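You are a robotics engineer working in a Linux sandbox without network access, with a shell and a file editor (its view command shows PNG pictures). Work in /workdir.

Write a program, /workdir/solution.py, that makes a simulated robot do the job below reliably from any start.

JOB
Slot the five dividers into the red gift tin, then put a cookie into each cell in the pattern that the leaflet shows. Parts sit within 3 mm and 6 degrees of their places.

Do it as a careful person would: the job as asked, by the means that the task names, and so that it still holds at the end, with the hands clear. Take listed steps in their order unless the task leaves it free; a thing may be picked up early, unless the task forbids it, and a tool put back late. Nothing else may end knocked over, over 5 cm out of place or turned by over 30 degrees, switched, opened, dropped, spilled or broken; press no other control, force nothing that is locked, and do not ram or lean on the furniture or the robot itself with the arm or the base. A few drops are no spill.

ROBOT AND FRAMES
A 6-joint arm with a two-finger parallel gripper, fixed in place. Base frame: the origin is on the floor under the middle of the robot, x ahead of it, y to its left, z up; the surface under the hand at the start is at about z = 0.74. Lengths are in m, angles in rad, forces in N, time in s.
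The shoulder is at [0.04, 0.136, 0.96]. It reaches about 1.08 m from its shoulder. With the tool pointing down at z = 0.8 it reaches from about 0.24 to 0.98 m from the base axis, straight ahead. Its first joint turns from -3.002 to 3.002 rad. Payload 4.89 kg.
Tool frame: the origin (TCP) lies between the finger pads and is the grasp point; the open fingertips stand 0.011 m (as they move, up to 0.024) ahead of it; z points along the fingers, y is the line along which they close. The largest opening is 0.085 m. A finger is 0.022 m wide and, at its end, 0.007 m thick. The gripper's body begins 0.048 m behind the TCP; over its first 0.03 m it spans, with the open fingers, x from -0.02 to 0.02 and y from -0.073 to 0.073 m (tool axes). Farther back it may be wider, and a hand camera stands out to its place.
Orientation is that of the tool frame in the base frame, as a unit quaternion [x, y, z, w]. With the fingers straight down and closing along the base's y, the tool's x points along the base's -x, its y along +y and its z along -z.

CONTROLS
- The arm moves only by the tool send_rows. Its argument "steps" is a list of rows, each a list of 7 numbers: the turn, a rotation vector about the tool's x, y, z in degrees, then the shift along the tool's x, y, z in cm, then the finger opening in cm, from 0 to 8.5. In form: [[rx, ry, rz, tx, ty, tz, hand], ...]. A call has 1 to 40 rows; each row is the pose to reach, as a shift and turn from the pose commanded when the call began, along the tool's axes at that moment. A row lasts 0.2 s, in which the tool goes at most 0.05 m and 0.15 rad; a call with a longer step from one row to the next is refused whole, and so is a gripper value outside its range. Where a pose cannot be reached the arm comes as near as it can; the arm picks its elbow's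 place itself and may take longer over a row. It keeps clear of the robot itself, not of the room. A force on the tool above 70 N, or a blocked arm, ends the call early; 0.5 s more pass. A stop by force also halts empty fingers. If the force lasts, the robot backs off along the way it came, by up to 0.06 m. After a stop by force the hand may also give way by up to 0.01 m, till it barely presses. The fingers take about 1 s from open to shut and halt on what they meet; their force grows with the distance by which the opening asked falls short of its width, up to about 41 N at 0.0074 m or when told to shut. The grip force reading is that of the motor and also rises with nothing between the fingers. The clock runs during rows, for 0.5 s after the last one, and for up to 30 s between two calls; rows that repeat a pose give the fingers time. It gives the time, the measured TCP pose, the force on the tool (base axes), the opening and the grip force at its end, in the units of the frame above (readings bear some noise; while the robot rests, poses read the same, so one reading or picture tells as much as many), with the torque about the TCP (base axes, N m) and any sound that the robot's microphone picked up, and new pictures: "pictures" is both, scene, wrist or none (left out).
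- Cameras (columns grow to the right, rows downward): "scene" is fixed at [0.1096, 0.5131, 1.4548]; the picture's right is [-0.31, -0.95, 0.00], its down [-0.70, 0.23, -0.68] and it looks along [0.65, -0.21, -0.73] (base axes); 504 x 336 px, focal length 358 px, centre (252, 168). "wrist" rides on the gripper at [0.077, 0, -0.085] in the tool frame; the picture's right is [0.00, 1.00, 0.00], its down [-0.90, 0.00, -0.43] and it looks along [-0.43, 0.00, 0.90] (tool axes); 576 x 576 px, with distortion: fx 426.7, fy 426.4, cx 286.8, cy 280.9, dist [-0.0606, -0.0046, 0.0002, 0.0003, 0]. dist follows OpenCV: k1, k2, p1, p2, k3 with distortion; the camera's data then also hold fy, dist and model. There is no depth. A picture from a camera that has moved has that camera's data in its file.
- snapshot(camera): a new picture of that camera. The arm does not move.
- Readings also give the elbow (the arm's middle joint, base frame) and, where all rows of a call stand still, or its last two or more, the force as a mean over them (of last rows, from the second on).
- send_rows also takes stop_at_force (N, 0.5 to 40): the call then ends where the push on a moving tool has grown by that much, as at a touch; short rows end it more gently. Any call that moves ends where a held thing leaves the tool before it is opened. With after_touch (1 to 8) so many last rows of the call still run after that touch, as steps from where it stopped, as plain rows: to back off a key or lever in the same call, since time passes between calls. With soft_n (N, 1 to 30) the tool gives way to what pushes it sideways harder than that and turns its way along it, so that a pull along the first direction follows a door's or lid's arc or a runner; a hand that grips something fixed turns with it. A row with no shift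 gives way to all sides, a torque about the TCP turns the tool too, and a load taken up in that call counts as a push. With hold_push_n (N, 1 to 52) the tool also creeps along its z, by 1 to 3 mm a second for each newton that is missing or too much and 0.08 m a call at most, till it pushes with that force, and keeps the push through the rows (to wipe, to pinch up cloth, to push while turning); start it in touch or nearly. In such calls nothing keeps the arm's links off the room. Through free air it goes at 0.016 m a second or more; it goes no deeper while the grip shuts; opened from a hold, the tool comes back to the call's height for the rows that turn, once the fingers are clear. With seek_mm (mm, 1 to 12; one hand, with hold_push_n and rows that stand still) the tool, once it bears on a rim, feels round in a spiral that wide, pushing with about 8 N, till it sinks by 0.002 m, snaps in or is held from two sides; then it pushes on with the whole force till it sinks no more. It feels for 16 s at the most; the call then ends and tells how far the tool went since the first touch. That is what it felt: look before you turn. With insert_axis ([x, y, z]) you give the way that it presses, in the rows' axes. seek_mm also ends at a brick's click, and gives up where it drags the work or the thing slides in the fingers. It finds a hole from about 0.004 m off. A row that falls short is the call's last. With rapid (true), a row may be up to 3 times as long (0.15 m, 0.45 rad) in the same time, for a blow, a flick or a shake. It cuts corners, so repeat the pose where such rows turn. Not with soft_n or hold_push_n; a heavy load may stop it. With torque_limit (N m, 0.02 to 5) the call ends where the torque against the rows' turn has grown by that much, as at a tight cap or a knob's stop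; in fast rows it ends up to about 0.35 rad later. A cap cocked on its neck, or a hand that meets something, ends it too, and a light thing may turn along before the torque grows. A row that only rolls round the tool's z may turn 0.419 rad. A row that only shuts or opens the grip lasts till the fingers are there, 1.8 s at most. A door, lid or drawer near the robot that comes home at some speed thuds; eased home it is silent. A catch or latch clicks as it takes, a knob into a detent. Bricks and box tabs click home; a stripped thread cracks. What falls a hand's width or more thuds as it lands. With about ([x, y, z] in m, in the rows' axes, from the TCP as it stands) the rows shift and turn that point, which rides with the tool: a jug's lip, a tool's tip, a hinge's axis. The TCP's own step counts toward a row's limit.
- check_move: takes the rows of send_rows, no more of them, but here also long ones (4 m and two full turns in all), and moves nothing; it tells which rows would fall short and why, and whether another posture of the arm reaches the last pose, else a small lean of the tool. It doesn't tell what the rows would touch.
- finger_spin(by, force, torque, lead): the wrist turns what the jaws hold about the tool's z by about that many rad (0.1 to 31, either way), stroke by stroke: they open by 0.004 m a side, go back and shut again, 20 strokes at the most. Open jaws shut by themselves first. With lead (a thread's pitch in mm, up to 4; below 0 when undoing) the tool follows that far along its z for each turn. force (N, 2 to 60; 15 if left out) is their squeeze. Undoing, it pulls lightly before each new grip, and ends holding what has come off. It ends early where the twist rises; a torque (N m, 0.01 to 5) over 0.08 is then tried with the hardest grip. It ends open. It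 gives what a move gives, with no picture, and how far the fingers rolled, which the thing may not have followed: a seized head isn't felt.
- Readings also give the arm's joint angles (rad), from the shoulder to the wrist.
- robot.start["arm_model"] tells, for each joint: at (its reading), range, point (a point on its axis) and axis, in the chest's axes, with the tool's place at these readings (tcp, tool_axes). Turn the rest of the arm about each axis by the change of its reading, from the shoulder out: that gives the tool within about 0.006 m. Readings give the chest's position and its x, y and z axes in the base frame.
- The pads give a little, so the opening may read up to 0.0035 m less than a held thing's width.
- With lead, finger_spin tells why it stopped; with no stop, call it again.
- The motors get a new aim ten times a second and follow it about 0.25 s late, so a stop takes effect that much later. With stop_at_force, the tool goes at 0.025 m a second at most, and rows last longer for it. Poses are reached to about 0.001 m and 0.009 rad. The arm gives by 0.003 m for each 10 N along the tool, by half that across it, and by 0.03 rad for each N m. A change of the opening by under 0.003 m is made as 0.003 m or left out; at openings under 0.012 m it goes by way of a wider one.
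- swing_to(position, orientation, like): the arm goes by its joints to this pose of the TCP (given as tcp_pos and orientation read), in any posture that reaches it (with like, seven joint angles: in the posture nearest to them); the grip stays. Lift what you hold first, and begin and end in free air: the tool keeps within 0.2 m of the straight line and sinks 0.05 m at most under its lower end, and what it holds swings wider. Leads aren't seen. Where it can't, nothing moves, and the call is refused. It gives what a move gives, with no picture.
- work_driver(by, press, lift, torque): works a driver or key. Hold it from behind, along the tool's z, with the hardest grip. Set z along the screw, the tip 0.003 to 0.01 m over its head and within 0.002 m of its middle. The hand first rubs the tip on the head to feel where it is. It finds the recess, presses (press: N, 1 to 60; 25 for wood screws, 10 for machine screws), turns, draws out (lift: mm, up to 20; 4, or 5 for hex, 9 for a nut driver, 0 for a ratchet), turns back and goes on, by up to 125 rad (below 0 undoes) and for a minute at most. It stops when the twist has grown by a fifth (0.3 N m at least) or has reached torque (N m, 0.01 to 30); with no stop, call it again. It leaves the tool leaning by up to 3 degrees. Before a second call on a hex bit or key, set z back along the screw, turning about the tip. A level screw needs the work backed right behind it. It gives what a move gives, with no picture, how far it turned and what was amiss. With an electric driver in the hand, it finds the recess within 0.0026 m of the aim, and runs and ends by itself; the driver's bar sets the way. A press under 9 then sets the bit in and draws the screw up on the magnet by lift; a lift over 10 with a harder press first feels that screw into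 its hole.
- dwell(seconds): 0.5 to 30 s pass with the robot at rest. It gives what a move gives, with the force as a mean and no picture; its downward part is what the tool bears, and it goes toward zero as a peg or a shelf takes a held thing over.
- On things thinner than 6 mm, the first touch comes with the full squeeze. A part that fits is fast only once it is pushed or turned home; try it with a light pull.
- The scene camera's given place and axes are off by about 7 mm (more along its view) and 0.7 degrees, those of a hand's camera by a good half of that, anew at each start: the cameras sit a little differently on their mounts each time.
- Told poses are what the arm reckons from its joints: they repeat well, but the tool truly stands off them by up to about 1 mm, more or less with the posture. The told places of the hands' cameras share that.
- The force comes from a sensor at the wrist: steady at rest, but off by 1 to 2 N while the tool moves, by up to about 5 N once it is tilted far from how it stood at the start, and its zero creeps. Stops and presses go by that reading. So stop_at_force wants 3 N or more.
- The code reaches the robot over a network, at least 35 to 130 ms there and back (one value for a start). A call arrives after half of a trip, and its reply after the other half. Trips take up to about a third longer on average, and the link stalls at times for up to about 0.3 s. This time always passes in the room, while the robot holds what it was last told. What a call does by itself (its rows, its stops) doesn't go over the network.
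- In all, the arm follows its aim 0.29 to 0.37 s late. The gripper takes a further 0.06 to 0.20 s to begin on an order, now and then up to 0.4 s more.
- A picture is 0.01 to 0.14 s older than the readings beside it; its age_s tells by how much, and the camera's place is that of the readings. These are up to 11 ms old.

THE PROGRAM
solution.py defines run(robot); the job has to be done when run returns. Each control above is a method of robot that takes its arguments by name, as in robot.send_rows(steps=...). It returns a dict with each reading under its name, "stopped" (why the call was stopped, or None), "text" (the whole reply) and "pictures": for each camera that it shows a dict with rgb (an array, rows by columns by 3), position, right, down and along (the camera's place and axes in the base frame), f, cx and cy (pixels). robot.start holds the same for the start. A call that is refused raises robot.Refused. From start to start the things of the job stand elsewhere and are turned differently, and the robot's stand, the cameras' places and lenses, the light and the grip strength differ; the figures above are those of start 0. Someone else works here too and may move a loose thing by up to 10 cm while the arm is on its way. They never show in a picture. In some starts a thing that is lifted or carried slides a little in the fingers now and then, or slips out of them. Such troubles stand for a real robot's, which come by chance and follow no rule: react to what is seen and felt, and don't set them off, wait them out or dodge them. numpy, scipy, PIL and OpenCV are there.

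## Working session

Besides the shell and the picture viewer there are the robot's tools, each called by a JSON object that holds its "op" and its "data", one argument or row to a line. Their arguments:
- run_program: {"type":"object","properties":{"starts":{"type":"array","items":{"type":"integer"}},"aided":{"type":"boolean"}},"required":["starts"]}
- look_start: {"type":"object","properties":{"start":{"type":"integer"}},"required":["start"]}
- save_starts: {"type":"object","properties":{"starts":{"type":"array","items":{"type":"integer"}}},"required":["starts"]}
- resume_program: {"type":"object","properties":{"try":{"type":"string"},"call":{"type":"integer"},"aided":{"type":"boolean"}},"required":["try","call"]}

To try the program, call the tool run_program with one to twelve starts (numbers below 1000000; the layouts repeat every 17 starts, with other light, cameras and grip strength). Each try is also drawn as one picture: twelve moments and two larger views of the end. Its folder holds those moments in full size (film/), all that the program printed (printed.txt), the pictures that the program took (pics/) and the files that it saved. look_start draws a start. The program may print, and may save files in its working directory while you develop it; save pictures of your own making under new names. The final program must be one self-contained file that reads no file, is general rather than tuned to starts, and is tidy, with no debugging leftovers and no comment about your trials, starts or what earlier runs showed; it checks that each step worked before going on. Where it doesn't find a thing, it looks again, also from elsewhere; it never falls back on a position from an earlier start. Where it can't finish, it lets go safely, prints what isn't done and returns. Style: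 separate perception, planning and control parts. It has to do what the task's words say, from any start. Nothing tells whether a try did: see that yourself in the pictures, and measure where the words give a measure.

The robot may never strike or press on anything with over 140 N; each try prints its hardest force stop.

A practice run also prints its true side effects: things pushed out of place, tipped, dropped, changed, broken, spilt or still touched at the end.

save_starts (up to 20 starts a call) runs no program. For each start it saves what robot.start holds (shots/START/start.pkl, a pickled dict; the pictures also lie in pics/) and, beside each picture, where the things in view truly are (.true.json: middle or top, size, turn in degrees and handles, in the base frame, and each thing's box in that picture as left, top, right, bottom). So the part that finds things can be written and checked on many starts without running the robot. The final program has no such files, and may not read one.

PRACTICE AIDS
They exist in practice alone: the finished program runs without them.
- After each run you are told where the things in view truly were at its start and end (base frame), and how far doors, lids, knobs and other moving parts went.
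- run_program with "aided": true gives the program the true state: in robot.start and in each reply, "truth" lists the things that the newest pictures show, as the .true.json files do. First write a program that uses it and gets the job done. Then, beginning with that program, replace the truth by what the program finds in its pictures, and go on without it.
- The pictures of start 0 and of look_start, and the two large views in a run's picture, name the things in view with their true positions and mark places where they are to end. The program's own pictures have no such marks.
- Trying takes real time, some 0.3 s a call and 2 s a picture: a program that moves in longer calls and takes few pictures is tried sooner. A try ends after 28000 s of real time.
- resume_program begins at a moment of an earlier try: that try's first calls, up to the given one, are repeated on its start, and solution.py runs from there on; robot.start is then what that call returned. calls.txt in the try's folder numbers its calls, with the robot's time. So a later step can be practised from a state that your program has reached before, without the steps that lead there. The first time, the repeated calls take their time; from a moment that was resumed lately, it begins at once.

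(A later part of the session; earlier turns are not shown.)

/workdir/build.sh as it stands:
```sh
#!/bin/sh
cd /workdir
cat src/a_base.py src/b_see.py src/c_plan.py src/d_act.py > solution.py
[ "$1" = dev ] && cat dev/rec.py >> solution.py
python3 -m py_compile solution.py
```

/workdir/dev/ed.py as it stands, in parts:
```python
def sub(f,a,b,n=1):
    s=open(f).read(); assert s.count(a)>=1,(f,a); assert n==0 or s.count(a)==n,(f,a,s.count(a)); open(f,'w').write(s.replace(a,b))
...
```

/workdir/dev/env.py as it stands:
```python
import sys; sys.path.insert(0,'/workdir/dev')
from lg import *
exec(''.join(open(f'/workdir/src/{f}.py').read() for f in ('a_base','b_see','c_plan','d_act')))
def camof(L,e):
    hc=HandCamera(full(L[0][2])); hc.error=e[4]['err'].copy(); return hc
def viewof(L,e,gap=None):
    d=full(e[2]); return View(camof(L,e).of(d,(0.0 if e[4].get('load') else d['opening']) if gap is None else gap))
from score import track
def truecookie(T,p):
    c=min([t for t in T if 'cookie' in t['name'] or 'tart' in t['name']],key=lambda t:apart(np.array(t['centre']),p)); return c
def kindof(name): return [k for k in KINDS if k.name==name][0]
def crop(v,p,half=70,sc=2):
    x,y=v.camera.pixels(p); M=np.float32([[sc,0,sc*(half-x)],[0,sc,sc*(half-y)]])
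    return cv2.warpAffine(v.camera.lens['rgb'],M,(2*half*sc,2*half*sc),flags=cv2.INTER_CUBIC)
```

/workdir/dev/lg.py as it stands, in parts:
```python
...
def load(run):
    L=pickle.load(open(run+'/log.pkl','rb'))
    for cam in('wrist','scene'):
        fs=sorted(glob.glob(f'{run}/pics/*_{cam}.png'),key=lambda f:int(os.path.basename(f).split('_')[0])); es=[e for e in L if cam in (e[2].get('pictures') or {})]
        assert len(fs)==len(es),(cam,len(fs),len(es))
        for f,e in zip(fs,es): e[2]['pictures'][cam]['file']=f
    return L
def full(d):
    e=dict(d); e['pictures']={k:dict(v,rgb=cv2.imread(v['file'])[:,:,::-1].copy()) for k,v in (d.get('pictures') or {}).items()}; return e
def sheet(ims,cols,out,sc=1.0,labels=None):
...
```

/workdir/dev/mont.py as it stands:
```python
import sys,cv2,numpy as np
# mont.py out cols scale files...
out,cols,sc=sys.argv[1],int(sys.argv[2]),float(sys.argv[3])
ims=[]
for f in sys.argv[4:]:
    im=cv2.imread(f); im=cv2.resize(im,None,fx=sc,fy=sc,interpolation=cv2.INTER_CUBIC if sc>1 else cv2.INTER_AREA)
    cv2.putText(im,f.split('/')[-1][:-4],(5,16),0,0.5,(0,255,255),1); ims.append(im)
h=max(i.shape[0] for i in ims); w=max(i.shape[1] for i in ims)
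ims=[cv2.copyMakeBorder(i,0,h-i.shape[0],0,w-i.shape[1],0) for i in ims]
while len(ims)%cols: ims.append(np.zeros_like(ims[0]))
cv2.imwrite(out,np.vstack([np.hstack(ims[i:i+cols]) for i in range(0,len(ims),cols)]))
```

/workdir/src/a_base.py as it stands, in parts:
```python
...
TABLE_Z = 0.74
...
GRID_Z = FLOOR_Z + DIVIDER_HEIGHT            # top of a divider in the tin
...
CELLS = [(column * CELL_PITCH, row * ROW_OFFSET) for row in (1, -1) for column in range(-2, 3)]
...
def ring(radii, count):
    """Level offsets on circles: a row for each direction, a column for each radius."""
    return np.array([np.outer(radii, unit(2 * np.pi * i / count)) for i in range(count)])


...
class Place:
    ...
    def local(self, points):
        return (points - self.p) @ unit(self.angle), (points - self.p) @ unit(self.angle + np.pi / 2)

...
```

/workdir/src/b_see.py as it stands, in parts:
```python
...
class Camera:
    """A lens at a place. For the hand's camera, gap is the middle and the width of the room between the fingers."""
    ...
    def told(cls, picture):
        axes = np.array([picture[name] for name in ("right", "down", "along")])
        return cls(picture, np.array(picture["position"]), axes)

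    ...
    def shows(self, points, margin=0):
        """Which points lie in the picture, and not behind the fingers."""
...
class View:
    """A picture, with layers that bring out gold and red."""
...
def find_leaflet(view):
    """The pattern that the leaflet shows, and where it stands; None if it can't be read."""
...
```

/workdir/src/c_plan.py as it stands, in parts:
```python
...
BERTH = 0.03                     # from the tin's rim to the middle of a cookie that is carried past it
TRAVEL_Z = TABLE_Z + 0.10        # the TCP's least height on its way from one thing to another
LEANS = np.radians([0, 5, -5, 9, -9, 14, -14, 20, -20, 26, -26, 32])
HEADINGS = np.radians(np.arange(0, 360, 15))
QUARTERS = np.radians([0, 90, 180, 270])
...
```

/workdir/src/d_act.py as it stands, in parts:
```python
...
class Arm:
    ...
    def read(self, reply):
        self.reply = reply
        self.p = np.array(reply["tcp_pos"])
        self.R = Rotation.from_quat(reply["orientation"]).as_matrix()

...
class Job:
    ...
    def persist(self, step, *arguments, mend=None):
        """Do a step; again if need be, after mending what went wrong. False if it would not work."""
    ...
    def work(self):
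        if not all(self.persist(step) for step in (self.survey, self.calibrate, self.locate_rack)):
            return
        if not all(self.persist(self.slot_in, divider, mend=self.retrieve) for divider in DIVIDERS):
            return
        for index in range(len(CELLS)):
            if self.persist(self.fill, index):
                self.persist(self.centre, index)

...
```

{"op": "run_program", "data": {
  "starts": [53,58,65],
  "aided": true
}}

```text
start 53: the program ran to its end; ended at 684 s after 338 calls; force stops 0; side effects: none; picture: runs/047_start53/film.png
truly, at the start (base frame, m): gift tin middle [0.734, 0.407, 0.752], turned -130.0 degrees; long divider middle [1.005, 0.181, 0.761], turned 45.0 degrees; short divider middle [0.909, 0.277, 0.761], turned 45.0 degrees; short divider middle [0.933, 0.253, 0.761], turned 45.0 degrees; short divider middle [0.957, 0.229, 0.761], turned 45.0 degrees; short divider middle [0.981, 0.205, 0.761], turned 45.0 degrees; pineapple tart middle [0.587, 0.576, 0.755], turned -115.0 degrees; pineapple tart middle [0.627, 0.532, 0.755], turned -146.0 degrees; pandan cookie middle [0.667, 0.647, 0.752], turned 51.0 degrees; pandan cookie middle [0.709, 0.602, 0.752], turned 6.0 degrees; chocolate cashew cookie middle [0.508, 0.504, 0.754], turned 104.0 degrees; chocolate cashew cookie middle [0.549, 0.46, 0.754], turned -162.0 degrees; strawberry cookie middle [0.627, 0.611, 0.752], turned 76.0 degrees; strawberry cookie middle [0.669, 0.567, 0.752], turned -129.0 degrees; snow cookie middle [0.548, 0.541, 0.754], turned 121.0 degrees; snow cookie middle [0.587, 0.493, 0.754], turned -11.0 degrees
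truly, at the end (base frame, m): gift tin middle [0.735, 0.408, 0.752], turned -130.0 degrees; long divider middle [0.735, 0.408, 0.759], turned 50.0 degrees; short divider middle [0.693, 0.357, 0.759], turned 140.0 degrees; short divider middle [0.72, 0.391, 0.759], turned 140.0 degrees; short divider middle [0.75, 0.425, 0.759], turned 140.0 degrees; short divider middle [0.777, 0.458, 0.759], turned 140.0 degrees; pineapple tart middle [0.774, 0.49, 0.755], turned -109.0 degrees; pineapple tart middle [0.593, 0.616, 0.751], turned -12.0 degrees; pandan cookie middle [0.747, 0.456, 0.752], turned 51.0 degrees; pandan cookie middle [0.724, 0.359, 0.752], turned -41.0 degrees; chocolate cashew cookie middle [0.752, 0.394, 0.754], turned 92.0 degrees; chocolate cashew cookie middle [0.717, 0.422, 0.754], turned -161.0 degrees; strawberry cookie middle [0.69, 0.389, 0.752], turned 79.0 degrees; strawberry cookie middle [0.781, 0.427, 0.752], turned -126.0 degrees; snow cookie middle [0.661, 0.355, 0.754], turned 126.0 degrees; snow cookie middle [0.809, 0.461, 0.754], turned -9.0 degrees
FALL 0 [([-45.0, 149.0], 0)] Setback: the snow cookie has left the fingers
FALL 2 [([-39.0, 175.0], 38), ([-80.0, 176.0], 0)] Setback: the chocolate cashew cookie has left the fingers
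FALL 3 [([75.0, 103.0], 23)] Setback: the pandan cookie has left the fingers
FALL 4 [([35.0, 159.0], 162)] Setback: the pineapple tart has left the fingers
Setback: the pineapple tart was not found
Setback: the pineapple tart was not found
Setback: the pineapple tart was not found
Setback: the pineapple tart was not found
Setback: the pineapple tart was not found
Setback: the pandan cookie has left the fingers
Not done: cell 6

start 58: the program ran to its end; ended at 592 s after 283 calls; force stops 0; side effects: none; picture: runs/047_start58/film.png
truly, at the start (base frame, m): gift tin middle [0.76, 0.368, 0.752], turned 147.0 degrees; long divider middle [1.005, 0.18, 0.761], turned 45.0 degrees; short divider middle [0.909, 0.276, 0.761], turned 45.0 degrees; short divider middle [0.933, 0.252, 0.761], turned 45.0 degrees; short divider middle [0.957, 0.228, 0.761], turned 45.0 degrees; short divider middle [0.981, 0.204, 0.761], turned 45.0 degrees; pineapple tart middle [0.58, 0.568, 0.755], turned -103.0 degrees; pineapple tart middle [0.629, 0.534, 0.755], turned -133.0 degrees; pandan cookie middle [0.642, 0.655, 0.752], turned 63.0 degrees; pandan cookie middle [0.694, 0.62, 0.752], turned 18.0 degrees; chocolate cashew cookie middle [0.518, 0.481, 0.754], turned 116.0 degrees; chocolate cashew cookie middle [0.568, 0.446, 0.754], turned -150.0 degrees; strawberry cookie middle [0.612, 0.611, 0.752], turned 89.0 degrees; strawberry cookie middle [0.662, 0.578, 0.752], turned -117.0 degrees; snow cookie middle [0.55, 0.526, 0.754], turned 134.0 degrees; snow cookie middle [0.598, 0.487, 0.754], turned 2.0 degrees
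truly, at the end (base frame, m): gift tin middle [0.761, 0.369, 0.752], turned 147.0 degrees; long divider middle [0.761, 0.369, 0.759], turned -33.0 degrees; short divider middle [0.817, 0.333, 0.759], turned 57.0 degrees; short divider middle [0.78, 0.357, 0.759], turned 57.0 degrees; short divider middle [0.743, 0.38, 0.759], turned 57.0 degrees; short divider middle [0.707, 0.405, 0.759], turned 57.0 degrees; pineapple tart middle [0.847, 0.339, 0.755], turned -110.0 degrees; pineapple tart middle [0.676, 0.397, 0.755], turned -134.0 degrees; pandan cookie middle [0.811, 0.363, 0.752], turned 57.0 degrees; pandan cookie middle [0.712, 0.375, 0.752], turned 16.0 degrees; chocolate cashew cookie middle [0.773, 0.387, 0.752], turned 25.0 degrees; chocolate cashew cookie middle [0.749, 0.35, 0.754], turned -153.0 degrees; strawberry cookie middle [0.736, 0.411, 0.752], turned 89.0 degrees; strawberry cookie middle [0.787, 0.326, 0.752], turned -124.0 degrees; snow cookie middle [0.823, 0.303, 0.754], turned 130.0 degrees; snow cookie middle [0.7, 0.436, 0.754], turned -4.0 degrees
FALL 0 [([41.0, 73.0], 0)] Setback: the snow cookie has left the fingers
FALL 2 [([93.0, 74.0], 165)] Setback: the chocolate cashew cookie has left the fingers
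FALL 3 [([141.0, 76.0], 0)] Setback: the pandan cookie has left the fingers
FALL 4 [([265.0, -65.0], 0), ([201.0, -67.0], 0)] Setback: the pineapple tart has left the fingers
FALL 6 [([76.0, -76.0], 0)] Setback: the pandan cookie has left the fingers
Setback: the chocolate cashew cookie is not seen in its cell
Setback: the chocolate cashew cookie is not seen in its cell
Setback: the chocolate cashew cookie is not seen in its cell
Setback: the chocolate cashew cookie is not seen in its cell
Setback: the chocolate cashew cookie is not seen in its cell
Not done: cell 8

start 65: the program ran to its end; ended at 661 s after 310 calls; force stops 0; side effects: none; picture: runs/047_start65/film.png
truly, at the start (base frame, m): gift tin middle [0.759, 0.518, 0.752], turned 77.0 degrees; long divider middle [0.934, 0.251, 0.761], turned 45.0 degrees; short divider middle [0.838, 0.347, 0.761], turned 45.0 degrees; short divider middle [0.862, 0.323, 0.761], turned 45.0 degrees; short divider middle [0.886, 0.299, 0.761], turned 45.0 degrees; short divider middle [0.91, 0.275, 0.761], turned 45.0 degrees; pineapple tart middle [0.544, 0.652, 0.755], turned -120.0 degrees; pineapple tart middle [0.581, 0.605, 0.755], turned -151.0 degrees; pandan cookie middle [0.629, 0.717, 0.752], turned 46.0 degrees; pandan cookie middle [0.668, 0.669, 0.752], turned 1.0 degrees; chocolate cashew cookie middle [0.46, 0.587, 0.754], turned 99.0 degrees; chocolate cashew cookie middle [0.498, 0.539, 0.754], turned -167.0 degrees; strawberry cookie middle [0.587, 0.684, 0.752], turned 72.0 degrees; strawberry cookie middle [0.626, 0.637, 0.752], turned -134.0 degrees; snow cookie middle [0.503, 0.621, 0.754], turned 117.0 degrees; snow cookie middle [0.538, 0.57, 0.754], turned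 -15.0 degrees
truly, at the end (base frame, m): gift tin middle [0.759, 0.518, 0.752], turned 77.0 degrees; long divider middle [0.759, 0.519, 0.759], turned 77.0 degrees; short divider middle [0.744, 0.454, 0.759], turned -14.0 degrees; short divider middle [0.754, 0.497, 0.759], turned -14.0 degrees; short divider middle [0.764, 0.54, 0.759], turned -14.0 degrees; short divider middle [0.774, 0.582, 0.759], turned -13.0 degrees; pineapple tart middle [0.758, 0.608, 0.755], turned -117.0 degrees; pineapple tart middle [0.761, 0.427, 0.755], turned -166.0 degrees; pandan cookie middle [0.771, 0.47, 0.752], turned 79.0 degrees; pandan cookie middle [0.747, 0.566, 0.752], turned 3.0 degrees; chocolate cashew cookie middle [0.738, 0.523, 0.754], turned 108.0 degrees; chocolate cashew cookie middle [0.781, 0.513, 0.754], turned -159.0 degrees; strawberry cookie middle [0.791, 0.556, 0.752], turned 76.0 degrees; strawberry cookie middle [0.727, 0.48, 0.752], turned -136.0 degrees; snow cookie middle [0.717, 0.438, 0.754], turned 109.0 degrees; snow cookie middle [0.802, 0.599, 0.754], turned -73.0 degrees
FALL 0 [([-13.0, 200.0], 14)] Setback: the snow cookie has left the fingers
FALL 2 [([-10.0, 117.0], 0)] Setback: the chocolate cashew cookie has left the fingers
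FALL 3 [([71.0, 104.0], 22), ([125.0, 125.0], 0)] Setback: the pandan cookie has left the fingers
FALL 4 [([82.0, 210.0], 0), ([43.0, 194.0], 0)] Setback: the pineapple tart has left the fingers
Setback: the pineapple tart is no longer where it was seen
FALL 6 [([-78.0, -69.0], 0)] Setback: the pandan cookie has left the fingers
FALL 8 [([72.0, 132.0], 10)] Setback: the strawberry cookie has left the fingers
FALL 9 [([34.0, 114.0], 0)] Setback: the snow cookie has left the fingers
The dividers and the cookies are in place.
```

```bash
cd /workdir && ./build.sh && cat dev/lg.py && cat > dev/t_flip0.py <<'EOF'
exec(open('/workdir/dev/env.py').read())
ims=[];lab=[]
for run in sorted(glob.glob('runs/'+sys.argv[1]+'*')):
    L=load(run); n=0; seen={}
    for i,e in enumerate(L):
        if 'wrist' not in (e[2].get('pictures') or {}) or not e[4] or e[4]['load']: continue
        for t in e[2]['truth']:
            if ('cookie' in t['name'] or 'tart' in t['name']) and t['tilt']>8:
                v=viewof(L,e); p=np.array(t['centre']); d=np.linalg.norm(v.camera.position-p); key=(t['name'],t['tilt']//10)
                if v.camera.shows(p+ring([0.02],8)).all() and d<0.36 and seen.setdefault(key,0)<4:
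                    seen[key]+=1; ims.append(crop(v,p,int(0.028*426/d),1)); ims[-1]=cv2.resize(ims[-1],(150,150),interpolation=cv2.INTER_CUBIC); lab.append('%s %d t%d z%d'%(run[-2:],i,t['tilt'],1000*(t['foot_top_z'][1]-0.74)))
sheet(ims[:24],8,'v/a.png',1.0,lab[:24]); print(len(ims))
EOF
python3 dev/t_flip0.py 047
```

```text
import pickle,glob,cv2,numpy as np,json,os
from scipy.spatial.transform import Rotation as Rot
np.set_printoptions(precision=4,suppress=True,linewidth=220)
def load(run):
    L=pickle.load(open(run+'/log.pkl','rb'))
    for cam in('wrist','scene'):
        fs=sorted(glob.glob(f'{run}/pics/*_{cam}.png'),key=lambda f:int(os.path.basename(f).split('_')[0])); es=[e for e in L if cam in (e[2].get('pictures') or {})]
        assert len(fs)==len(es),(cam,len(fs),len(es))
        for f,e in zip(fs,es): e[2]['pictures'][cam]['file']=f
    return L
def full(d):
    e=dict(d); e['pictures']={k:dict(v,rgb=cv2.imread(v['file'])[:,:,::-1].copy()) for k,v in (d.get('pictures') or {}).items()}; return e
def sheet(ims,cols,out,sc=1.0,labels=None):
    o=[]
    for i,im in enumerate(ims):
        im=cv2.resize(np.ascontiguousarray(im[:,:,::-1]),None,fx=sc,fy=sc,interpolation=cv2.INTER_AREA if sc<1 else cv2.INTER_CUBIC)
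        if labels: cv2.putText(im,str(labels[i]),(3,14),0,0.45,(0,255,255),1)
        o.append(im)
    h=max(i.shape[0] for i in o); w=max(i.shape[1] for i in o)
    o=[cv2.copyMakeBorder(i,0,h-i.shape[0],0,w-i.shape[1],0) for i in o]
    while len(o)%cols: o.append(np.zeros_like(o[0]))
    cv2.imwrite(out,np.vstack([np.hstack(o[i:i+cols]) for i in range(0,len(o),cols)]))
28
```

View /workdir/v/a.png

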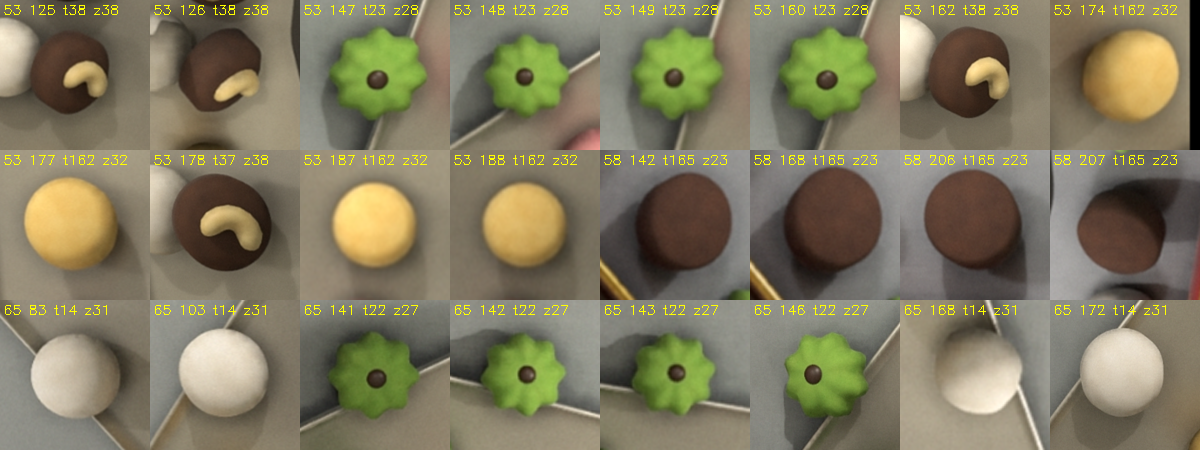

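```bash
cd /workdir && python3 - <<'EOF'
exec(open('dev/ed.py').read())
sub(C,"TRAVEL_Z = TABLE_Z + 0.10        # the TCP's least height on its way from one thing to another\n",
"TRAVEL_Z = TABLE_Z + 0.10        # the TCP's least height on its way from one thing to another\nCOOKIE_Z = GRID_Z + 0.037        # the same with cookies, which are carried low\n")
sub(D,"""        for index in range(len(CELLS)):
            if self.persist(self.fill""","""        self.space.travel_z = COOKIE_Z
        for index in range(len(CELLS)):
            if self.persist(self.fill""")
EOF
cat src/a_base.py src/b_see.py src/c_plan.py src/d_act.py > solution.py; echo "SEED=1; WHICH=range(10)" >> solution.py; cat dev/fallc.py dev/rec.py >> solution.py; python3 -m py_compile solution.py; grep -n "travel_z" src/*.py
```

```text
src/c_plan.py:35:        self.travel_z = TRAVEL_Z
src/c_plan.py:90:        return pose if pose.p[2] > self.travel_z - 0.002 else pose.raised(self.travel_z - pose.p[2])
src/c_plan.py:258:            pose = pose.raised(max(0.0, self.space.travel_z - 0.01 - pose.p[2]))
src/c_plan.py:395:        stops = [replace(goal, p=at_height(tin.at(u, v), self.space.travel_z)) for u, v in product(*lines)]
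src/d_act.py:306:        self.space.travel_z, self.left_at = TRAVEL_Z, slot_of(divider, self.rack).p
src/d_act.py:376:        self.space.travel_z = TABLE_Z + divider.length + 0.07
src/d_act.py:516:        self.space.travel_z = COOKIE_Z
```

{"op": "run_program", "data": {
  "starts": [53,58,65],
  "aided": true
}}

```text
start 53: the program ran to its end; ended at 686 s after 366 calls; force stops 0; side effects: none; picture: runs/048_start53/film.png
truly, at the start (base frame, m): gift tin middle [0.734, 0.407, 0.752], turned -130.0 degrees; long divider middle [1.005, 0.181, 0.761], turned 45.0 degrees; short divider middle [0.909, 0.277, 0.761], turned 45.0 degrees; short divider middle [0.933, 0.253, 0.761], turned 45.0 degrees; short divider middle [0.957, 0.229, 0.761], turned 45.0 degrees; short divider middle [0.981, 0.205, 0.761], turned 45.0 degrees; pineapple tart middle [0.587, 0.576, 0.755], turned -115.0 degrees; pineapple tart middle [0.627, 0.532, 0.755], turned -146.0 degrees; pandan cookie middle [0.667, 0.647, 0.752], turned 51.0 degrees; pandan cookie middle [0.709, 0.602, 0.752], turned 6.0 degrees; chocolate cashew cookie middle [0.508, 0.504, 0.754], turned 104.0 degrees; chocolate cashew cookie middle [0.549, 0.46, 0.754], turned -162.0 degrees; strawberry cookie middle [0.627, 0.611, 0.752], turned 76.0 degrees; strawberry cookie middle [0.669, 0.567, 0.752], turned -129.0 degrees; snow cookie middle [0.548, 0.541, 0.754], turned 121.0 degrees; snow cookie middle [0.587, 0.493, 0.754], turned -11.0 degrees
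truly, at the end (base frame, m): gift tin middle [0.735, 0.408, 0.752], turned -130.0 degrees; long divider middle [0.735, 0.407, 0.759], turned 50.0 degrees; short divider middle [0.692, 0.357, 0.759], turned 140.0 degrees; short divider middle [0.721, 0.39, 0.759], turned 140.0 degrees; short divider middle [0.749, 0.425, 0.759], turned 140.0 degrees; short divider middle [0.777, 0.458, 0.759], turned 140.0 degrees; pineapple tart middle [0.774, 0.489, 0.755], turned -109.0 degrees; pineapple tart middle [0.696, 0.326, 0.755], turned 140.0 degrees; pandan cookie middle [0.746, 0.456, 0.752], turned 51.0 degrees; pandan cookie middle [0.723, 0.359, 0.752], turned 48.0 degrees; chocolate cashew cookie middle [0.752, 0.393, 0.754], turned 89.0 degrees; chocolate cashew cookie middle [0.718, 0.422, 0.754], turned -161.0 degrees; strawberry cookie middle [0.781, 0.427, 0.752], turned 79.0 degrees; strawberry cookie middle [0.689, 0.389, 0.752], turned -126.0 degrees; snow cookie middle [0.661, 0.354, 0.754], turned 127.0 degrees; snow cookie middle [0.808, 0.461, 0.754], turned -76.0 degrees
truly, parts that move: yellow mailer left inner wall turns from 90 (shut) to 0 (open) degrees: 0 at the start, 0 to 0 on the way, 0 at the end
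FALL 0 [([-45.0, 149.0], 0)] Setback: the snow cookie has left the fingers
FALL 1 [([20.0, 138.0], 45), ([80.0, 152.0], 0)] Setback: the strawberry cookie has left the fingers
FALL 2 [([-23.0, 120.0], 31)] Setback: the chocolate cashew cookie has left the fingers
FALL 3 [([86.0, 105.0], 29)] Setback: the pandan cookie has left the fingers
FALL 4 [([47.0, 136.0], 0)] Setback: the pineapple tart has left the fingers
FALL 5 [([-141.0, 75.0], 0)] Setback: the pineapple tart has left the fingers
FALL 6 [([-145.0, -49.0], 0)] Setback: the pandan cookie has left the fingers
FALL 7 [([-47.0, -92.0], 0), ([-0.0, 22.0], 0)] Setback: the chocolate cashew cookie has left the fingers
FALL 8 [([-45.0, -75.0], 0)] Setback: the strawberry cookie has left the fingers
FALL 9 [([-49.0, -85.0], 0)] Setback: the snow cookie has left the fingers
The dividers and the cookies are in place.

start 58: the program ran to its end; ended at 784 s after 375 calls; force stops 0; side effects: none; picture: runs/048_start58/film.png
truly, at the start (base frame, m): gift tin middle [0.76, 0.368, 0.752], turned 147.0 degrees; long divider middle [1.005, 0.18, 0.761], turned 45.0 degrees; short divider middle [0.909, 0.276, 0.761], turned 45.0 degrees; short divider middle [0.933, 0.252, 0.761], turned 45.0 degrees; short divider middle [0.957, 0.228, 0.761], turned 45.0 degrees; short divider middle [0.981, 0.204, 0.761], turned 45.0 degrees; pineapple tart middle [0.58, 0.568, 0.755], turned -103.0 degrees; pineapple tart middle [0.629, 0.534, 0.755], turned -133.0 degrees; pandan cookie middle [0.642, 0.655, 0.752], turned 63.0 degrees; pandan cookie middle [0.694, 0.62, 0.752], turned 18.0 degrees; chocolate cashew cookie middle [0.518, 0.481, 0.754], turned 116.0 degrees; chocolate cashew cookie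 middle [0.568, 0.446, 0.754], turned -150.0 degrees; strawberry cookie middle [0.612, 0.611, 0.752], turned 89.0 degrees; strawberry cookie middle [0.662, 0.578, 0.752], turned -117.0 degrees; snow cookie middle [0.55, 0.526, 0.754], turned 134.0 degrees; snow cookie middle [0.598, 0.487, 0.754], turned 2.0 degrees
truly, at the end (base frame, m): gift tin middle [0.762, 0.369, 0.752], turned 147.0 degrees; long divider middle [0.762, 0.369, 0.759], turned -33.0 degrees; short divider middle [0.818, 0.333, 0.759], turned 57.0 degrees; short divider middle [0.781, 0.357, 0.759], turned 57.0 degrees; short divider middle [0.744, 0.381, 0.759], turned 57.0 degrees; short divider middle [0.707, 0.405, 0.759], turned 57.0 degrees; pineapple tart middle [0.827, 0.416, 0.751], turned -106.0 degrees; pineapple tart middle [0.676, 0.399, 0.755], turned -106.0 degrees; pandan cookie middle [0.811, 0.364, 0.752], turned 59.0 degrees; pandan cookie middle [0.713, 0.375, 0.752], turned 16.0 degrees; chocolate cashew cookie middle [0.655, 0.35, 0.75], turned 113.0 degrees; chocolate cashew cookie middle [0.75, 0.351, 0.754], turned -154.0 degrees; strawberry cookie middle [0.787, 0.328, 0.752], turned 43.0 degrees; strawberry cookie middle [0.709, 0.313, 0.748], turned -126.0 degrees; snow cookie middle [0.824, 0.303, 0.754], turned 130.0 degrees; snow cookie middle [0.68, 0.327, 0.75], turned -13.0 degrees
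FALL 0 [([44.0, 76.0], 0)] Setback: the snow cookie has left the fingers
FALL 1 [([16.0, 77.0], 0)] Setback: the strawberry cookie has left the fingers
Setback: the strawberry cookie is no longer where it was seen
FALL 2 [([79.0, 73.0], 0)] Setback: the chocolate cashew cookie has left the fingers
FALL 3 [([165.0, 23.0], 0)] Setback: the pandan cookie has left the fingers
FALL 4 [([237.0, -44.0], 0), ([201.0, -67.0], 0)] Setback: the pineapple tart has left the fingers
FALL 5 [([-31.0, -75.0], 5)] Setback: the pineapple tart has left the fingers
Setback: the pineapple tart was not found
Setback: the pineapple tart was not found
Setback: the pineapple tart was not found
Setback: the pineapple tart was not found
Setback: the fingers met something at the chocolate cashew cookie
Setback: the fingers met something at the chocolate cashew cookie
Setback: the fingers met something at the chocolate cashew cookie
Setback: the fingers met something at the chocolate cashew cookie
Setback: the fingers met something at the chocolate cashew cookie
Setback: the fingers met something at the strawberry cookie
Setback: the fingers met something at the strawberry cookie
Setback: the fingers met something at the strawberry cookie
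Setback: the fingers met something at the strawberry cookie
Setback: the fingers met something at the strawberry cookie
Setback: the snow cookie is no longer where it was seen
Setback: the fingers met something at the snow cookie
Setback: the fingers met something at the snow cookie
Setback: the fingers met something at the snow cookie
Setback: the fingers met something at the snow cookie
Not done: cell 6, cell 8, cell 9, cell 10

start 65: the program ran to its end; ended at 779 s after 369 calls; force stops 0; side effects: none; picture: runs/048_start65/film.png
truly, at the start (base frame, m): gift tin middle [0.759, 0.518, 0.752], turned 77.0 degrees; long divider middle [0.934, 0.251, 0.761], turned 45.0 degrees; short divider middle [0.838, 0.347, 0.761], turned 45.0 degrees; short divider middle [0.862, 0.323, 0.761], turned 45.0 degrees; short divider middle [0.886, 0.299, 0.761], turned 45.0 degrees; short divider middle [0.91, 0.275, 0.761], turned 45.0 degrees; pineapple tart middle [0.544, 0.652, 0.755], turned -120.0 degrees; pineapple tart middle [0.581, 0.605, 0.755], turned -151.0 degrees; pandan cookie middle [0.629, 0.717, 0.752], turned 46.0 degrees; pandan cookie middle [0.668, 0.669, 0.752], turned 1.0 degrees; chocolate cashew cookie middle [0.46, 0.587, 0.754], turned 99.0 degrees; chocolate cashew cookie middle [0.498, 0.539, 0.754], turned -167.0 degrees; strawberry cookie middle [0.587, 0.684, 0.752], turned 72.0 degrees; strawberry cookie middle [0.626, 0.637, 0.752], turned -134.0 degrees; snow cookie middle [0.503, 0.621, 0.754], turned 117.0 degrees; snow cookie middle [0.538, 0.57, 0.754], turned -15.0 degrees
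truly, at the end (base frame, m): gift tin middle [0.76, 0.518, 0.752], turned 76.0 degrees; long divider middle [0.759, 0.519, 0.759], turned 76.0 degrees; short divider middle [0.743, 0.455, 0.759], turned -14.0 degrees; short divider middle [0.755, 0.497, 0.759], turned -14.0 degrees; short divider middle [0.765, 0.54, 0.759], turned -14.0 degrees; short divider middle [0.775, 0.583, 0.759], turned -14.0 degrees; pineapple tart middle [0.76, 0.428, 0.755], turned -179.0 degrees; pineapple tart middle [0.76, 0.609, 0.755], turned -146.0 degrees; pandan cookie middle [0.771, 0.471, 0.752], turned 43.0 degrees; pandan cookie middle [0.748, 0.566, 0.752], turned 15.0 degrees; chocolate cashew cookie middle [0.738, 0.524, 0.754], turned 105.0 degrees; chocolate cashew cookie middle [0.781, 0.513, 0.754], turned 179.0 degrees; strawberry cookie middle [0.727, 0.481, 0.752], turned 77.0 degrees; strawberry cookie middle [0.792, 0.555, 0.752], turned -130.0 degrees; snow cookie middle [0.717, 0.439, 0.754], turned 109.0 degrees; snow cookie middle [0.802, 0.599, 0.754], turned -12.0 degrees
FALL 0 [([-28.0, 186.0], 30)] Setback: the snow cookie has left the fingers
FALL 1 [([1.0, 107.0], 0)] Setback: the strawberry cookie has left the fingers
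FALL 2 [([-13.0, 131.0], 0)] Setback: the chocolate cashew cookie has left the fingers
FALL 3 [([133.0, 153.0], 0), ([123.0, 124.0], 0)] Setback: the pandan cookie has left the fingers
FALL 4 [([73.0, 146.0], 0)] Setback: the pineapple tart has left the fingers
FALL 5 [([-139.0, 48.0], 0)] Setback: the pineapple tart has left the fingers
FALL 6 [([-128.0, -76.0], 0)] Setback: the pandan cookie has left the fingers
FALL 7 [([1.0, 24.0], 0), ([-11.0, 130.0], 0)] Setback: the chocolate cashew cookie has left the fingers
Setback: the fingers met something at the chocolate cashew cookie
FALL 8 [([7.0, 100.0], 0)] Setback: the strawberry cookie has left the fingers
FALL 9 [([43.0, 123.0], 23)] Setback: the snow cookie has left the fingers
The dividers and the cookies are in place.
```

```bash
cd /workdir && ./build.sh && cat > /tmp/q.py <<'EOF'
exec(open('/workdir/dev/env.py').read())
L=load('runs/048_start58')
idx=[i for i,e in enumerate(L) if e[3].endswith('grip_cookie/feel')]
for i in idx[-17:-12]+idx[-3:-1]:
    for j in (i-1,i):
        e=L[j]; d=e[2]; g,h,l=e[4]['goal']; t=truecookie(d['truth'],g)
        print(j,e[3][-28:],'goal-ck',np.round(1000*(g-t['centre'])),'tcp-goal',np.round(1000*(np.array(d['tcp_pos'])-g),1),'h %.0f l %.0f'%(np.degrees(h),np.degrees(l)),'open %.3f'%d['opening'],'F',d['wrist_force'],str(d['stopped'])[:60],np.round(d['joint angles'],1))
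fs=[L[idx[-13]-1][2]['pictures']['wrist']['file']]
k=[i for i,e in enumerate(L) if 'seek_cookies' in e[3] and 'wrist' in (e[2].get('pictures') or {}) and e[4]['cells'][0]==5]
print(k); fs+=[L[i][2]['pictures']['wrist']['file'] for i in k[:5]]
os.system('python3 dev/mont.py v/a.png 3 0.75 '+' '.join(fs))
S=full(L[0][2]); lf=find_leaflet(View(Camera.told(S['pictures']['scene']))); print('leaflet local of tart',lf.place.local(np.array([0.827,0.416,0.75])))
EOF
python3 /tmp/q.py
```

```text
192 okie/look/travel/travel/move goal-ck [ 0.  1. 42.] tcp-goal [-0.3  0.2  0.3] h -150 l 0 open 0.042 F [-0.1, 0.0, 0.2] None [0.6 0.9 0.  1.2 2.1 1.6 0.1]
193 fill/grip_cookie/feel goal-ck [ 0.  1. 14.] tcp-goal [-0.5  0.1  0.4] h -150 l 0 open 0.042 F [0.2, -0.1, 0.0] None [0.6 0.9 0.  1.2 2.1 1.6 0.1]
208 okie/look/travel/travel/move goal-ck [-0.  1. 42.] tcp-goal [-0.2 -0.2  0.2] h -120 l 0 open 0.042 F [0.0, -0.4, -0.2] None [ 0.6  0.8  0.   1.3  2.1  1.6 -0.4]
209 fill/grip_cookie/feel goal-ck [-0.  1. 14.] tcp-goal [-0.4 -0.3  0.2] h -120 l 0 open 0.042 F [-0.1, -0.1, 0.0] None [ 0.6  0.8  0.   1.3  2.2  1.6 -0.4]
287 okie/look/travel/travel/move goal-ck [-1.  0. 41.] tcp-goal [ 0.7 -0.2 -0.5] h -120 l 0 open 0.042 F [0.1, 0.7, 0.1] None [ 0.5  0.7  0.   1.5  2.2  1.6 -0.6]
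288 fill/grip_cookie/feel goal-ck [-1.  0. 13.] tcp-goal [ 1.1  0.1 -0.4] h -120 l 0 open 0.042 F [0.1, 0.1, -0.1] None [ 0.5  0.8  0.   1.5  2.3  1.6 -0.6]
314 okie/look/travel/travel/move goal-ck [-0. -1. 47.] tcp-goal [-0.2 -0.1 -0.1] h -90 l 0 open 0.042 F [-0.4, 0.1, 0.6] None [ 0.3  0.7  0.   1.6  2.3  1.6 -1.2]
315 fill/grip_cookie/feel goal-ck [-0. -1. 19.] tcp-goal [-0.3  0.3  9.3] h -90 l 0 open 0.042 F [-0.1, 0.4, 0.3] stopped in row 6: the force on the tool changed by as much a [ 0.3  0.7  0.   1.6  2.3  1.6 -1.2]
318 okie/look/travel/travel/move goal-ck [ 0. -0. 47.] tcp-goal [ 0.  -0.2 -0.2] h -135 l 0 open 0.042 F [0.2, 0.1, 1.2] None [ 0.3  0.7  0.   1.6  2.3  1.6 -0.4]
319 fill/grip_cookie/feel goal-ck [ 0. -0. 19.] tcp-goal [ 0.2 -0.4 11.5] h -135 l 0 open 0.042 F [0.0, 0.7, 1.6] stopped in row 6: the force on the tool changed by as much a [ 0.3  0.7  0.   1.6  2.3  1.6 -0.4]
363 okie/look/travel/travel/move goal-ck [ 0.  1. 47.] tcp-goal [ 0.  -0.1  0.4] h 195 l 0 open 0.042 F [0.1, 0.4, 0.7] None [0.3 0.7 0.  1.5 2.2 1.6 0. ]
364 fill/grip_cookie/feel goal-ck [ 0.  1. 19.] tcp-goal [ 0.2 -0.2  8.2] h -165 l 0 open 0.042 F [0.6, 0.4, 1.5] stopped in row 6: the force on the tool changed by as much a [0.3 0.7 0.  1.5 2.3 1.6 0. ]
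367 okie/look/travel/travel/move goal-ck [-1.  0. 47.] tcp-goal [-0.4  0.   0.6] h -75 l 0 open 0.042 F [0.6, 0.8, 0.4] None [ 0.3  0.7  0.   1.5  2.2  1.6 -1.5]
368 fill/grip_cookie/feel goal-ck [-1.  0. 19.] tcp-goal [0.1 0.2 8.5] h -75 l 0 open 0.042 F [-0.5, 0.5, 1.7] stopped in row 6: the force on the tool changed by as much a [ 0.3  0.7  0.   1.5  2.3  1.6 -1.5]
[223, 224, 226, 228, 230, 232, 234, 236, 239, 240, 242, 244, 246, 248, 250, 252, 255, 256, 258, 260, 262, 264, 266, 268, 271, 272, 274, 276, 278, 280, 282, 284, 302, 303, 305, 307, 309, 312, 352, 361]
leaflet local of tart (np.float64(-0.14365355762757095), np.float64(-0.2133101035489805))
```

View /workdir/v/a.png

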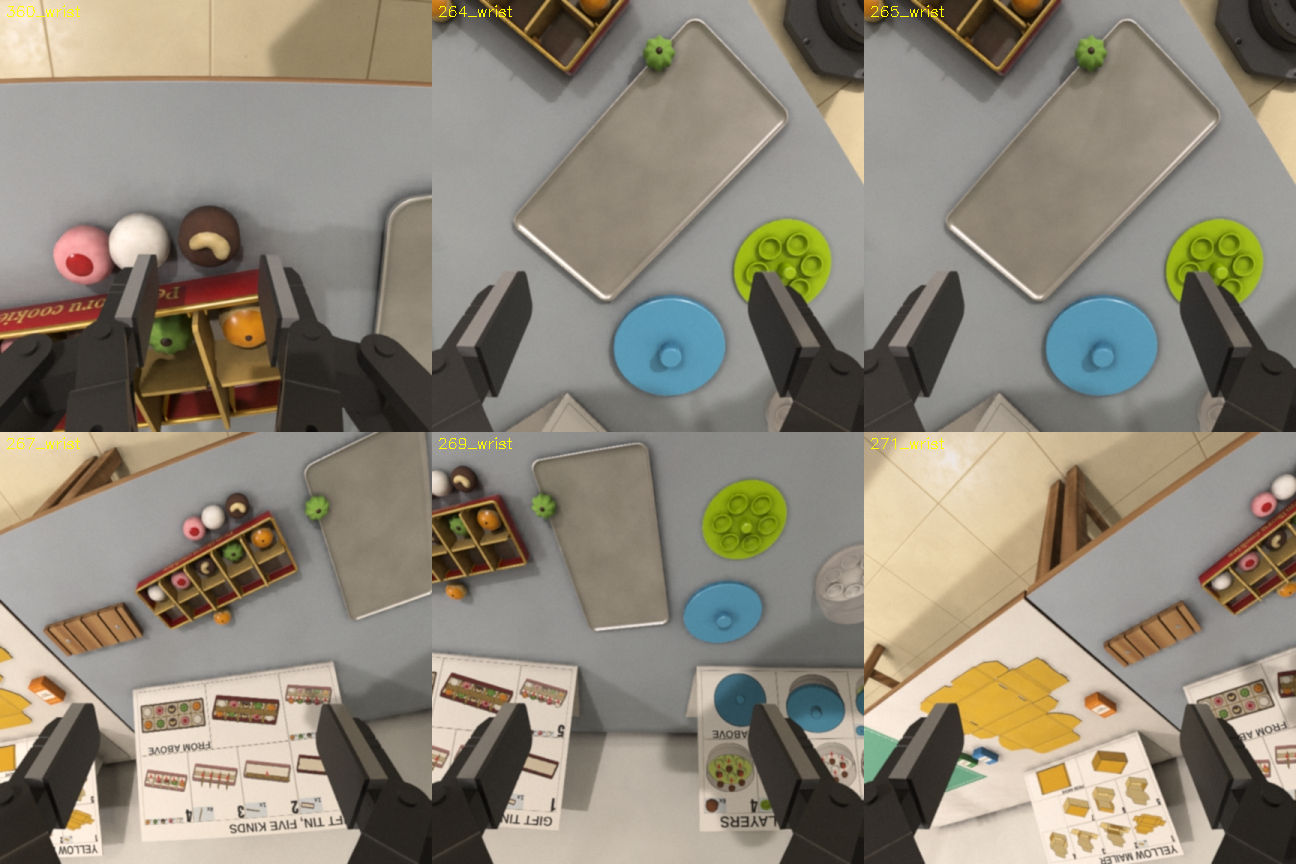

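```bash
cd /workdir && ls && ls dev && wc -l src/*.py && cat src/a_base.py
```

```text
__pycache__
build.sh
dev
pics
runs
shots
solution.py
src
start0
v
base.py
calls.py
chk.py
ctl0.py
drops.py
dropstat.py
ed.py
env.py
ev.py
events.py
exp1.py
exp_drop.py
exp_nudge.py
fall.py
fallc.py
incell.py
judge.py
lg.py
mkexp.sh
mkfall.sh
mknudge.py
mont.py
oracle.py
p0.py
per0.py
per1.py
per2.py
per3.py
per4.py
proto.py
rec.py
score.py
seq.py
src_v1
src_v2
src_v3_prints
src_v4
t_all.py
t_bias.py
t_cell.py
t_empty.py
t_expo.py
t_flip0.py
t_joint.py
t_joint0.py
t_loose.py
t_m2.py
t_m3.py
t_m4.py
t_marg.py
t_off.py
t_probe.py
t_reach.py
t_regrip.py
t_slant.py
t_slant2.py
t_slant3.py
t_tin.py
t_way.py
unaided.txt
  217 src/a_base.py
  518 src/b_see.py
  410 src/c_plan.py
  538 src/d_act.py
 1683 total
"""Slot five dividers into the gift tin, then fill its ten cells as the leaflet shows."""
from dataclasses import dataclass, replace
from itertools import permutations, product

import cv2
import numpy as np
from scipy.ndimage import gaussian_filter1d
from scipy.optimize import least_squares
from scipy.spatial.transform import Rotation

# ======================================================================================
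# The parts, and geometry (metres, radians, newtons; base frame)
# ======================================================================================

UP = np.array([0.0, 0.0, 1.0])
TABLE_Z = 0.74
REACH = 1.1                      # nothing farther from the robot is of use
FLOOR_Z = TABLE_Z + 0.004        # inside of the tin and of the tray
RIM_Z = TABLE_Z + 0.0225         # axis of the gold bead on the tin's rim
RIM = (0.1112, 0.0453)           # half length and half width of that axis
BEAD = 0.0015                    # its radius
DIVIDER_HEIGHT, DIVIDER_THICKNESS, CHAMFER = 0.030, 0.003, 0.002
LONG, SHORT = 0.218, 0.086       # lengths of the dividers
GRID_Z = FLOOR_Z + DIVIDER_HEIGHT            # top of a divider in the tin
SLOT_Z = TABLE_Z + 0.006                     # bottom of a slot in the rack
RACK_Z = SLOT_Z + DIVIDER_HEIGHT             # top of a divider in the rack
RACK_PITCH, SLOT_DEPTH = 0.034, 0.010
RACK = (0.080, 0.034, 0.016)     # half length, half width and height
CELL_PITCH, ROW_OFFSET = 0.044, 0.0224
CELL_HALF = (CELL_PITCH - DIVIDER_THICKNESS) / 2
COOKIE_RADIUS = 0.0145
PANEL_Z = TABLE_Z + 0.056        # middle of the leaflet's picture "from above"
LEAFLET_SPAN = (-0.39, 0.09)     # the leaflet's left and right edge, from there
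LEAFLET_LEAN = np.radians(25)

# The middles of the cells in the tin's axes: the leaflet's upper row, then its lower row.
CELLS = [(column * CELL_PITCH, row * ROW_OFFSET) for row in (1, -1) for column in range(-2, 3)]


@dataclass(frozen=True)
class Divider:
    name: str
    length: float
    in_rack: float       # place along the rack
    in_tin: float        # place along the tin
    turn: float          # angle to the tin
    notches: tuple       # their places along it
    notched: int         # 1 if they are in its top edge, -1 if in its bottom edge


CROSSINGS = tuple((i - 1.5) * CELL_PITCH for i in range(4))
DIVIDERS = [Divider("long divider", LONG, 2 * RACK_PITCH, 0.0, 0.0, CROSSINGS, 1)] + [
    Divider(f"short divider {i + 1}", SHORT, (i - 2) * RACK_PITCH, CROSSINGS[i], np.pi / 2, (0.0,), -1)
    for i in range(4)]


@dataclass(frozen=True)
class Mark:
    """What stands out on a cookie from above: all that lies within a radius of the spine."""
    height: float
    radius: float
    contrast: tuple      # how it differs from what is round it: brighter, redder, yellower
    spine: tuple = ((0.0, 0.0),)


@dataclass(frozen=True)
class Kind:
    name: str
    height: float
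    waist: float         # height at which its outline is seen
    real: tuple          # its tint against the grey tray or table
    printed: tuple       # its tint against the leaflet's paper
    mark: Mark


CASHEW = tuple((0.0006 + 0.007 * np.cos(a), -0.003 + 0.007 * np.sin(a)) for a in np.linspace(0.2, 2.94, 9))
KINDS = [Kind("snow cookie", 0.020, 0.0097, (0.40, 0.00, -0.03), (-0.20, 0.02, 0.05),
              Mark(0.012, COOKIE_RADIUS, (0.7, -0.35, -0.7))),
         Kind("strawberry cookie", 0.016, 0.0095, (0.20, 0.34, -0.07), (-0.64, 0.36, 0.03),
              Mark(0.0165, 0.007, (0.0, 1.5, 0.0))),
         Kind("chocolate cashew cookie", 0.019, 0.0077, (-0.50, 0.20, 0.11), (-0.77, 0.11, 0.20),
              Mark(0.017, 0.0033, (0.6, 0.0, 0.3), CASHEW)),
         Kind("pandan cookie", 0.016, 0.0070, (0.00, -0.23, 0.60), (-0.74, -0.13, 0.42),
              Mark(0.016, 0.0035, (-0.3, 1.0, -1.0))),
         Kind("pineapple tart", 0.022, 0.0130, (0.15, 0.33, 0.85), (-0.55, 0.31, 0.48),
              Mark(0.022, 0.002, (-1.0, 0.0, 0.0)))]


def unit(angle):
    return np.array([np.cos(angle), np.sin(angle), 0.0])


def wrap(angle, period=2 * np.pi):
    return (angle + period / 2) % period - period / 2


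def turn(rotation_vector):
    return Rotation.from_rotvec(rotation_vector).as_matrix()


def turn_of(matrix):
    return Rotation.from_matrix(matrix).as_rotvec()


def at_height(point, z):
    return np.array([point[0], point[1], z])


def apart(a, b):
    """The level distance between two points."""
    return np.hypot(*(a - b)[:2])


def inward(point):
    """The level direction from this point toward the robot."""
    return -at_height(point, 0) / apart(point, 0)


def ring(radii, count):
    """Level offsets on circles: a row for each direction, a column for each radius."""
    return np.array([np.outer(radii, unit(2 * np.pi * i / count)) for i in range(count)])


@dataclass(frozen=True, eq=False)
class Place:
    """A point and a level direction, as the origin and the u axis of a thing."""
    p: np.ndarray
    angle: float

    def at(self, u, v=0.0):
        return (self.p + np.multiply.outer(u, unit(self.angle))
                + np.multiply.outer(v, unit(self.angle + np.pi / 2)))

    def local(self, points):
        return (points - self.p) @ unit(self.angle), (points - self.p) @ unit(self.angle + np.pi / 2)

    def moved(self, u, v, angle):
        return Place(self.at(u, v), self.angle + angle)

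    def grid(self, half, step):
        """Points of a level square round the place: columns run along u, rows along v."""
        line = np.arange(-round(half / step), round(half / step) + 1) * step
        return self.at(line[None, :], line[:, None])


@dataclass(frozen=True, eq=False)
class Pose:
    """A tool pose: the tool's x points along the heading, then it leans about its y and cants about its x."""
    p: np.ndarray
    heading: float
    lean: float = 0.0
    cant: float = 0.0

    @classmethod
    def of(cls, p, R):
        x, y, z = R.T
        return cls(p, np.arctan2(x[1], x[0]), np.arcsin(np.clip(x[2], -1, 1)), np.arctan2(-y[2], -z[2]))

    @property
    def R(self):
        x, c, s = unit(self.heading), np.cos(self.lean), np.sin(self.lean)
        leaning = np.column_stack([c * x + s * UP, unit(self.heading - np.pi / 2), s * x - c * UP])
        return leaning @ turn([self.cant, 0, 0]) if self.cant else leaning

    def shifted(self, shift):
        return replace(self, p=self.p + shift)

    def raised(self, height):
        return self.shifted(height * UP)

    def backed(self, distance):
        return self.shifted(-distance * self.R[:, 2])


@dataclass(frozen=True, eq=False)
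class Block:
    """A box: its middle, its axes as columns, and half its size along them."""
    p: np.ndarray
    R: np.ndarray
    half: np.ndarray

    @classmethod
    def under(cls, place, half_u, half_v, height):
        """The upright block whose top has its middle at this place."""
        return cls(place.p - height / 2 * UP, turn(place.angle * UP), np.array([half_u, half_v, height / 2]))

    @classmethod
    def of(cls, divider, edge):
        """The upright divider with this top edge. Its axes run along it, through it and to its top."""
        return cls.under(edge, divider.length / 2, DIVIDER_THICKNESS / 2, DIVIDER_HEIGHT)

    def turned(self, rotation_vector):
        """The block, turned about its own axes."""
        return replace(self, R=self.R @ turn(rotation_vector))

    def resting_on(self, z):
        return replace(self, p=at_height(self.p, z + abs(self.R[2]) @ self.half))

    def points(self, step):
        lines = [np.linspace(-half, half, int(2 * half / step) + 2) for half in self.half]
        return self.p + np.stack(np.meshgrid(*lines), -1).reshape(-1, 3) @ self.R.T

    def distance(self, points):
        return (abs((points - self.p) @ self.R) - self.half).max(-1)

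    def met_at(self, origin, points, margin):
        """The heights at which lines from the origin down through the points enter the block; 0 if they miss."""
        start, rays = (origin - self.p) @ self.R, (points - origin) @ self.R + 1e-12
        middle, reach = -start / rays, (self.half + margin) / abs(rays)
        enters, leaves = (middle - reach).max(-1), (middle + reach).min(-1)
        return np.where(enters < leaves, origin[2] + enters * (points[..., 2] - origin[2]), 0.0)


class Setback(Exception):
    """A step did not work; it may be tried again."""
```

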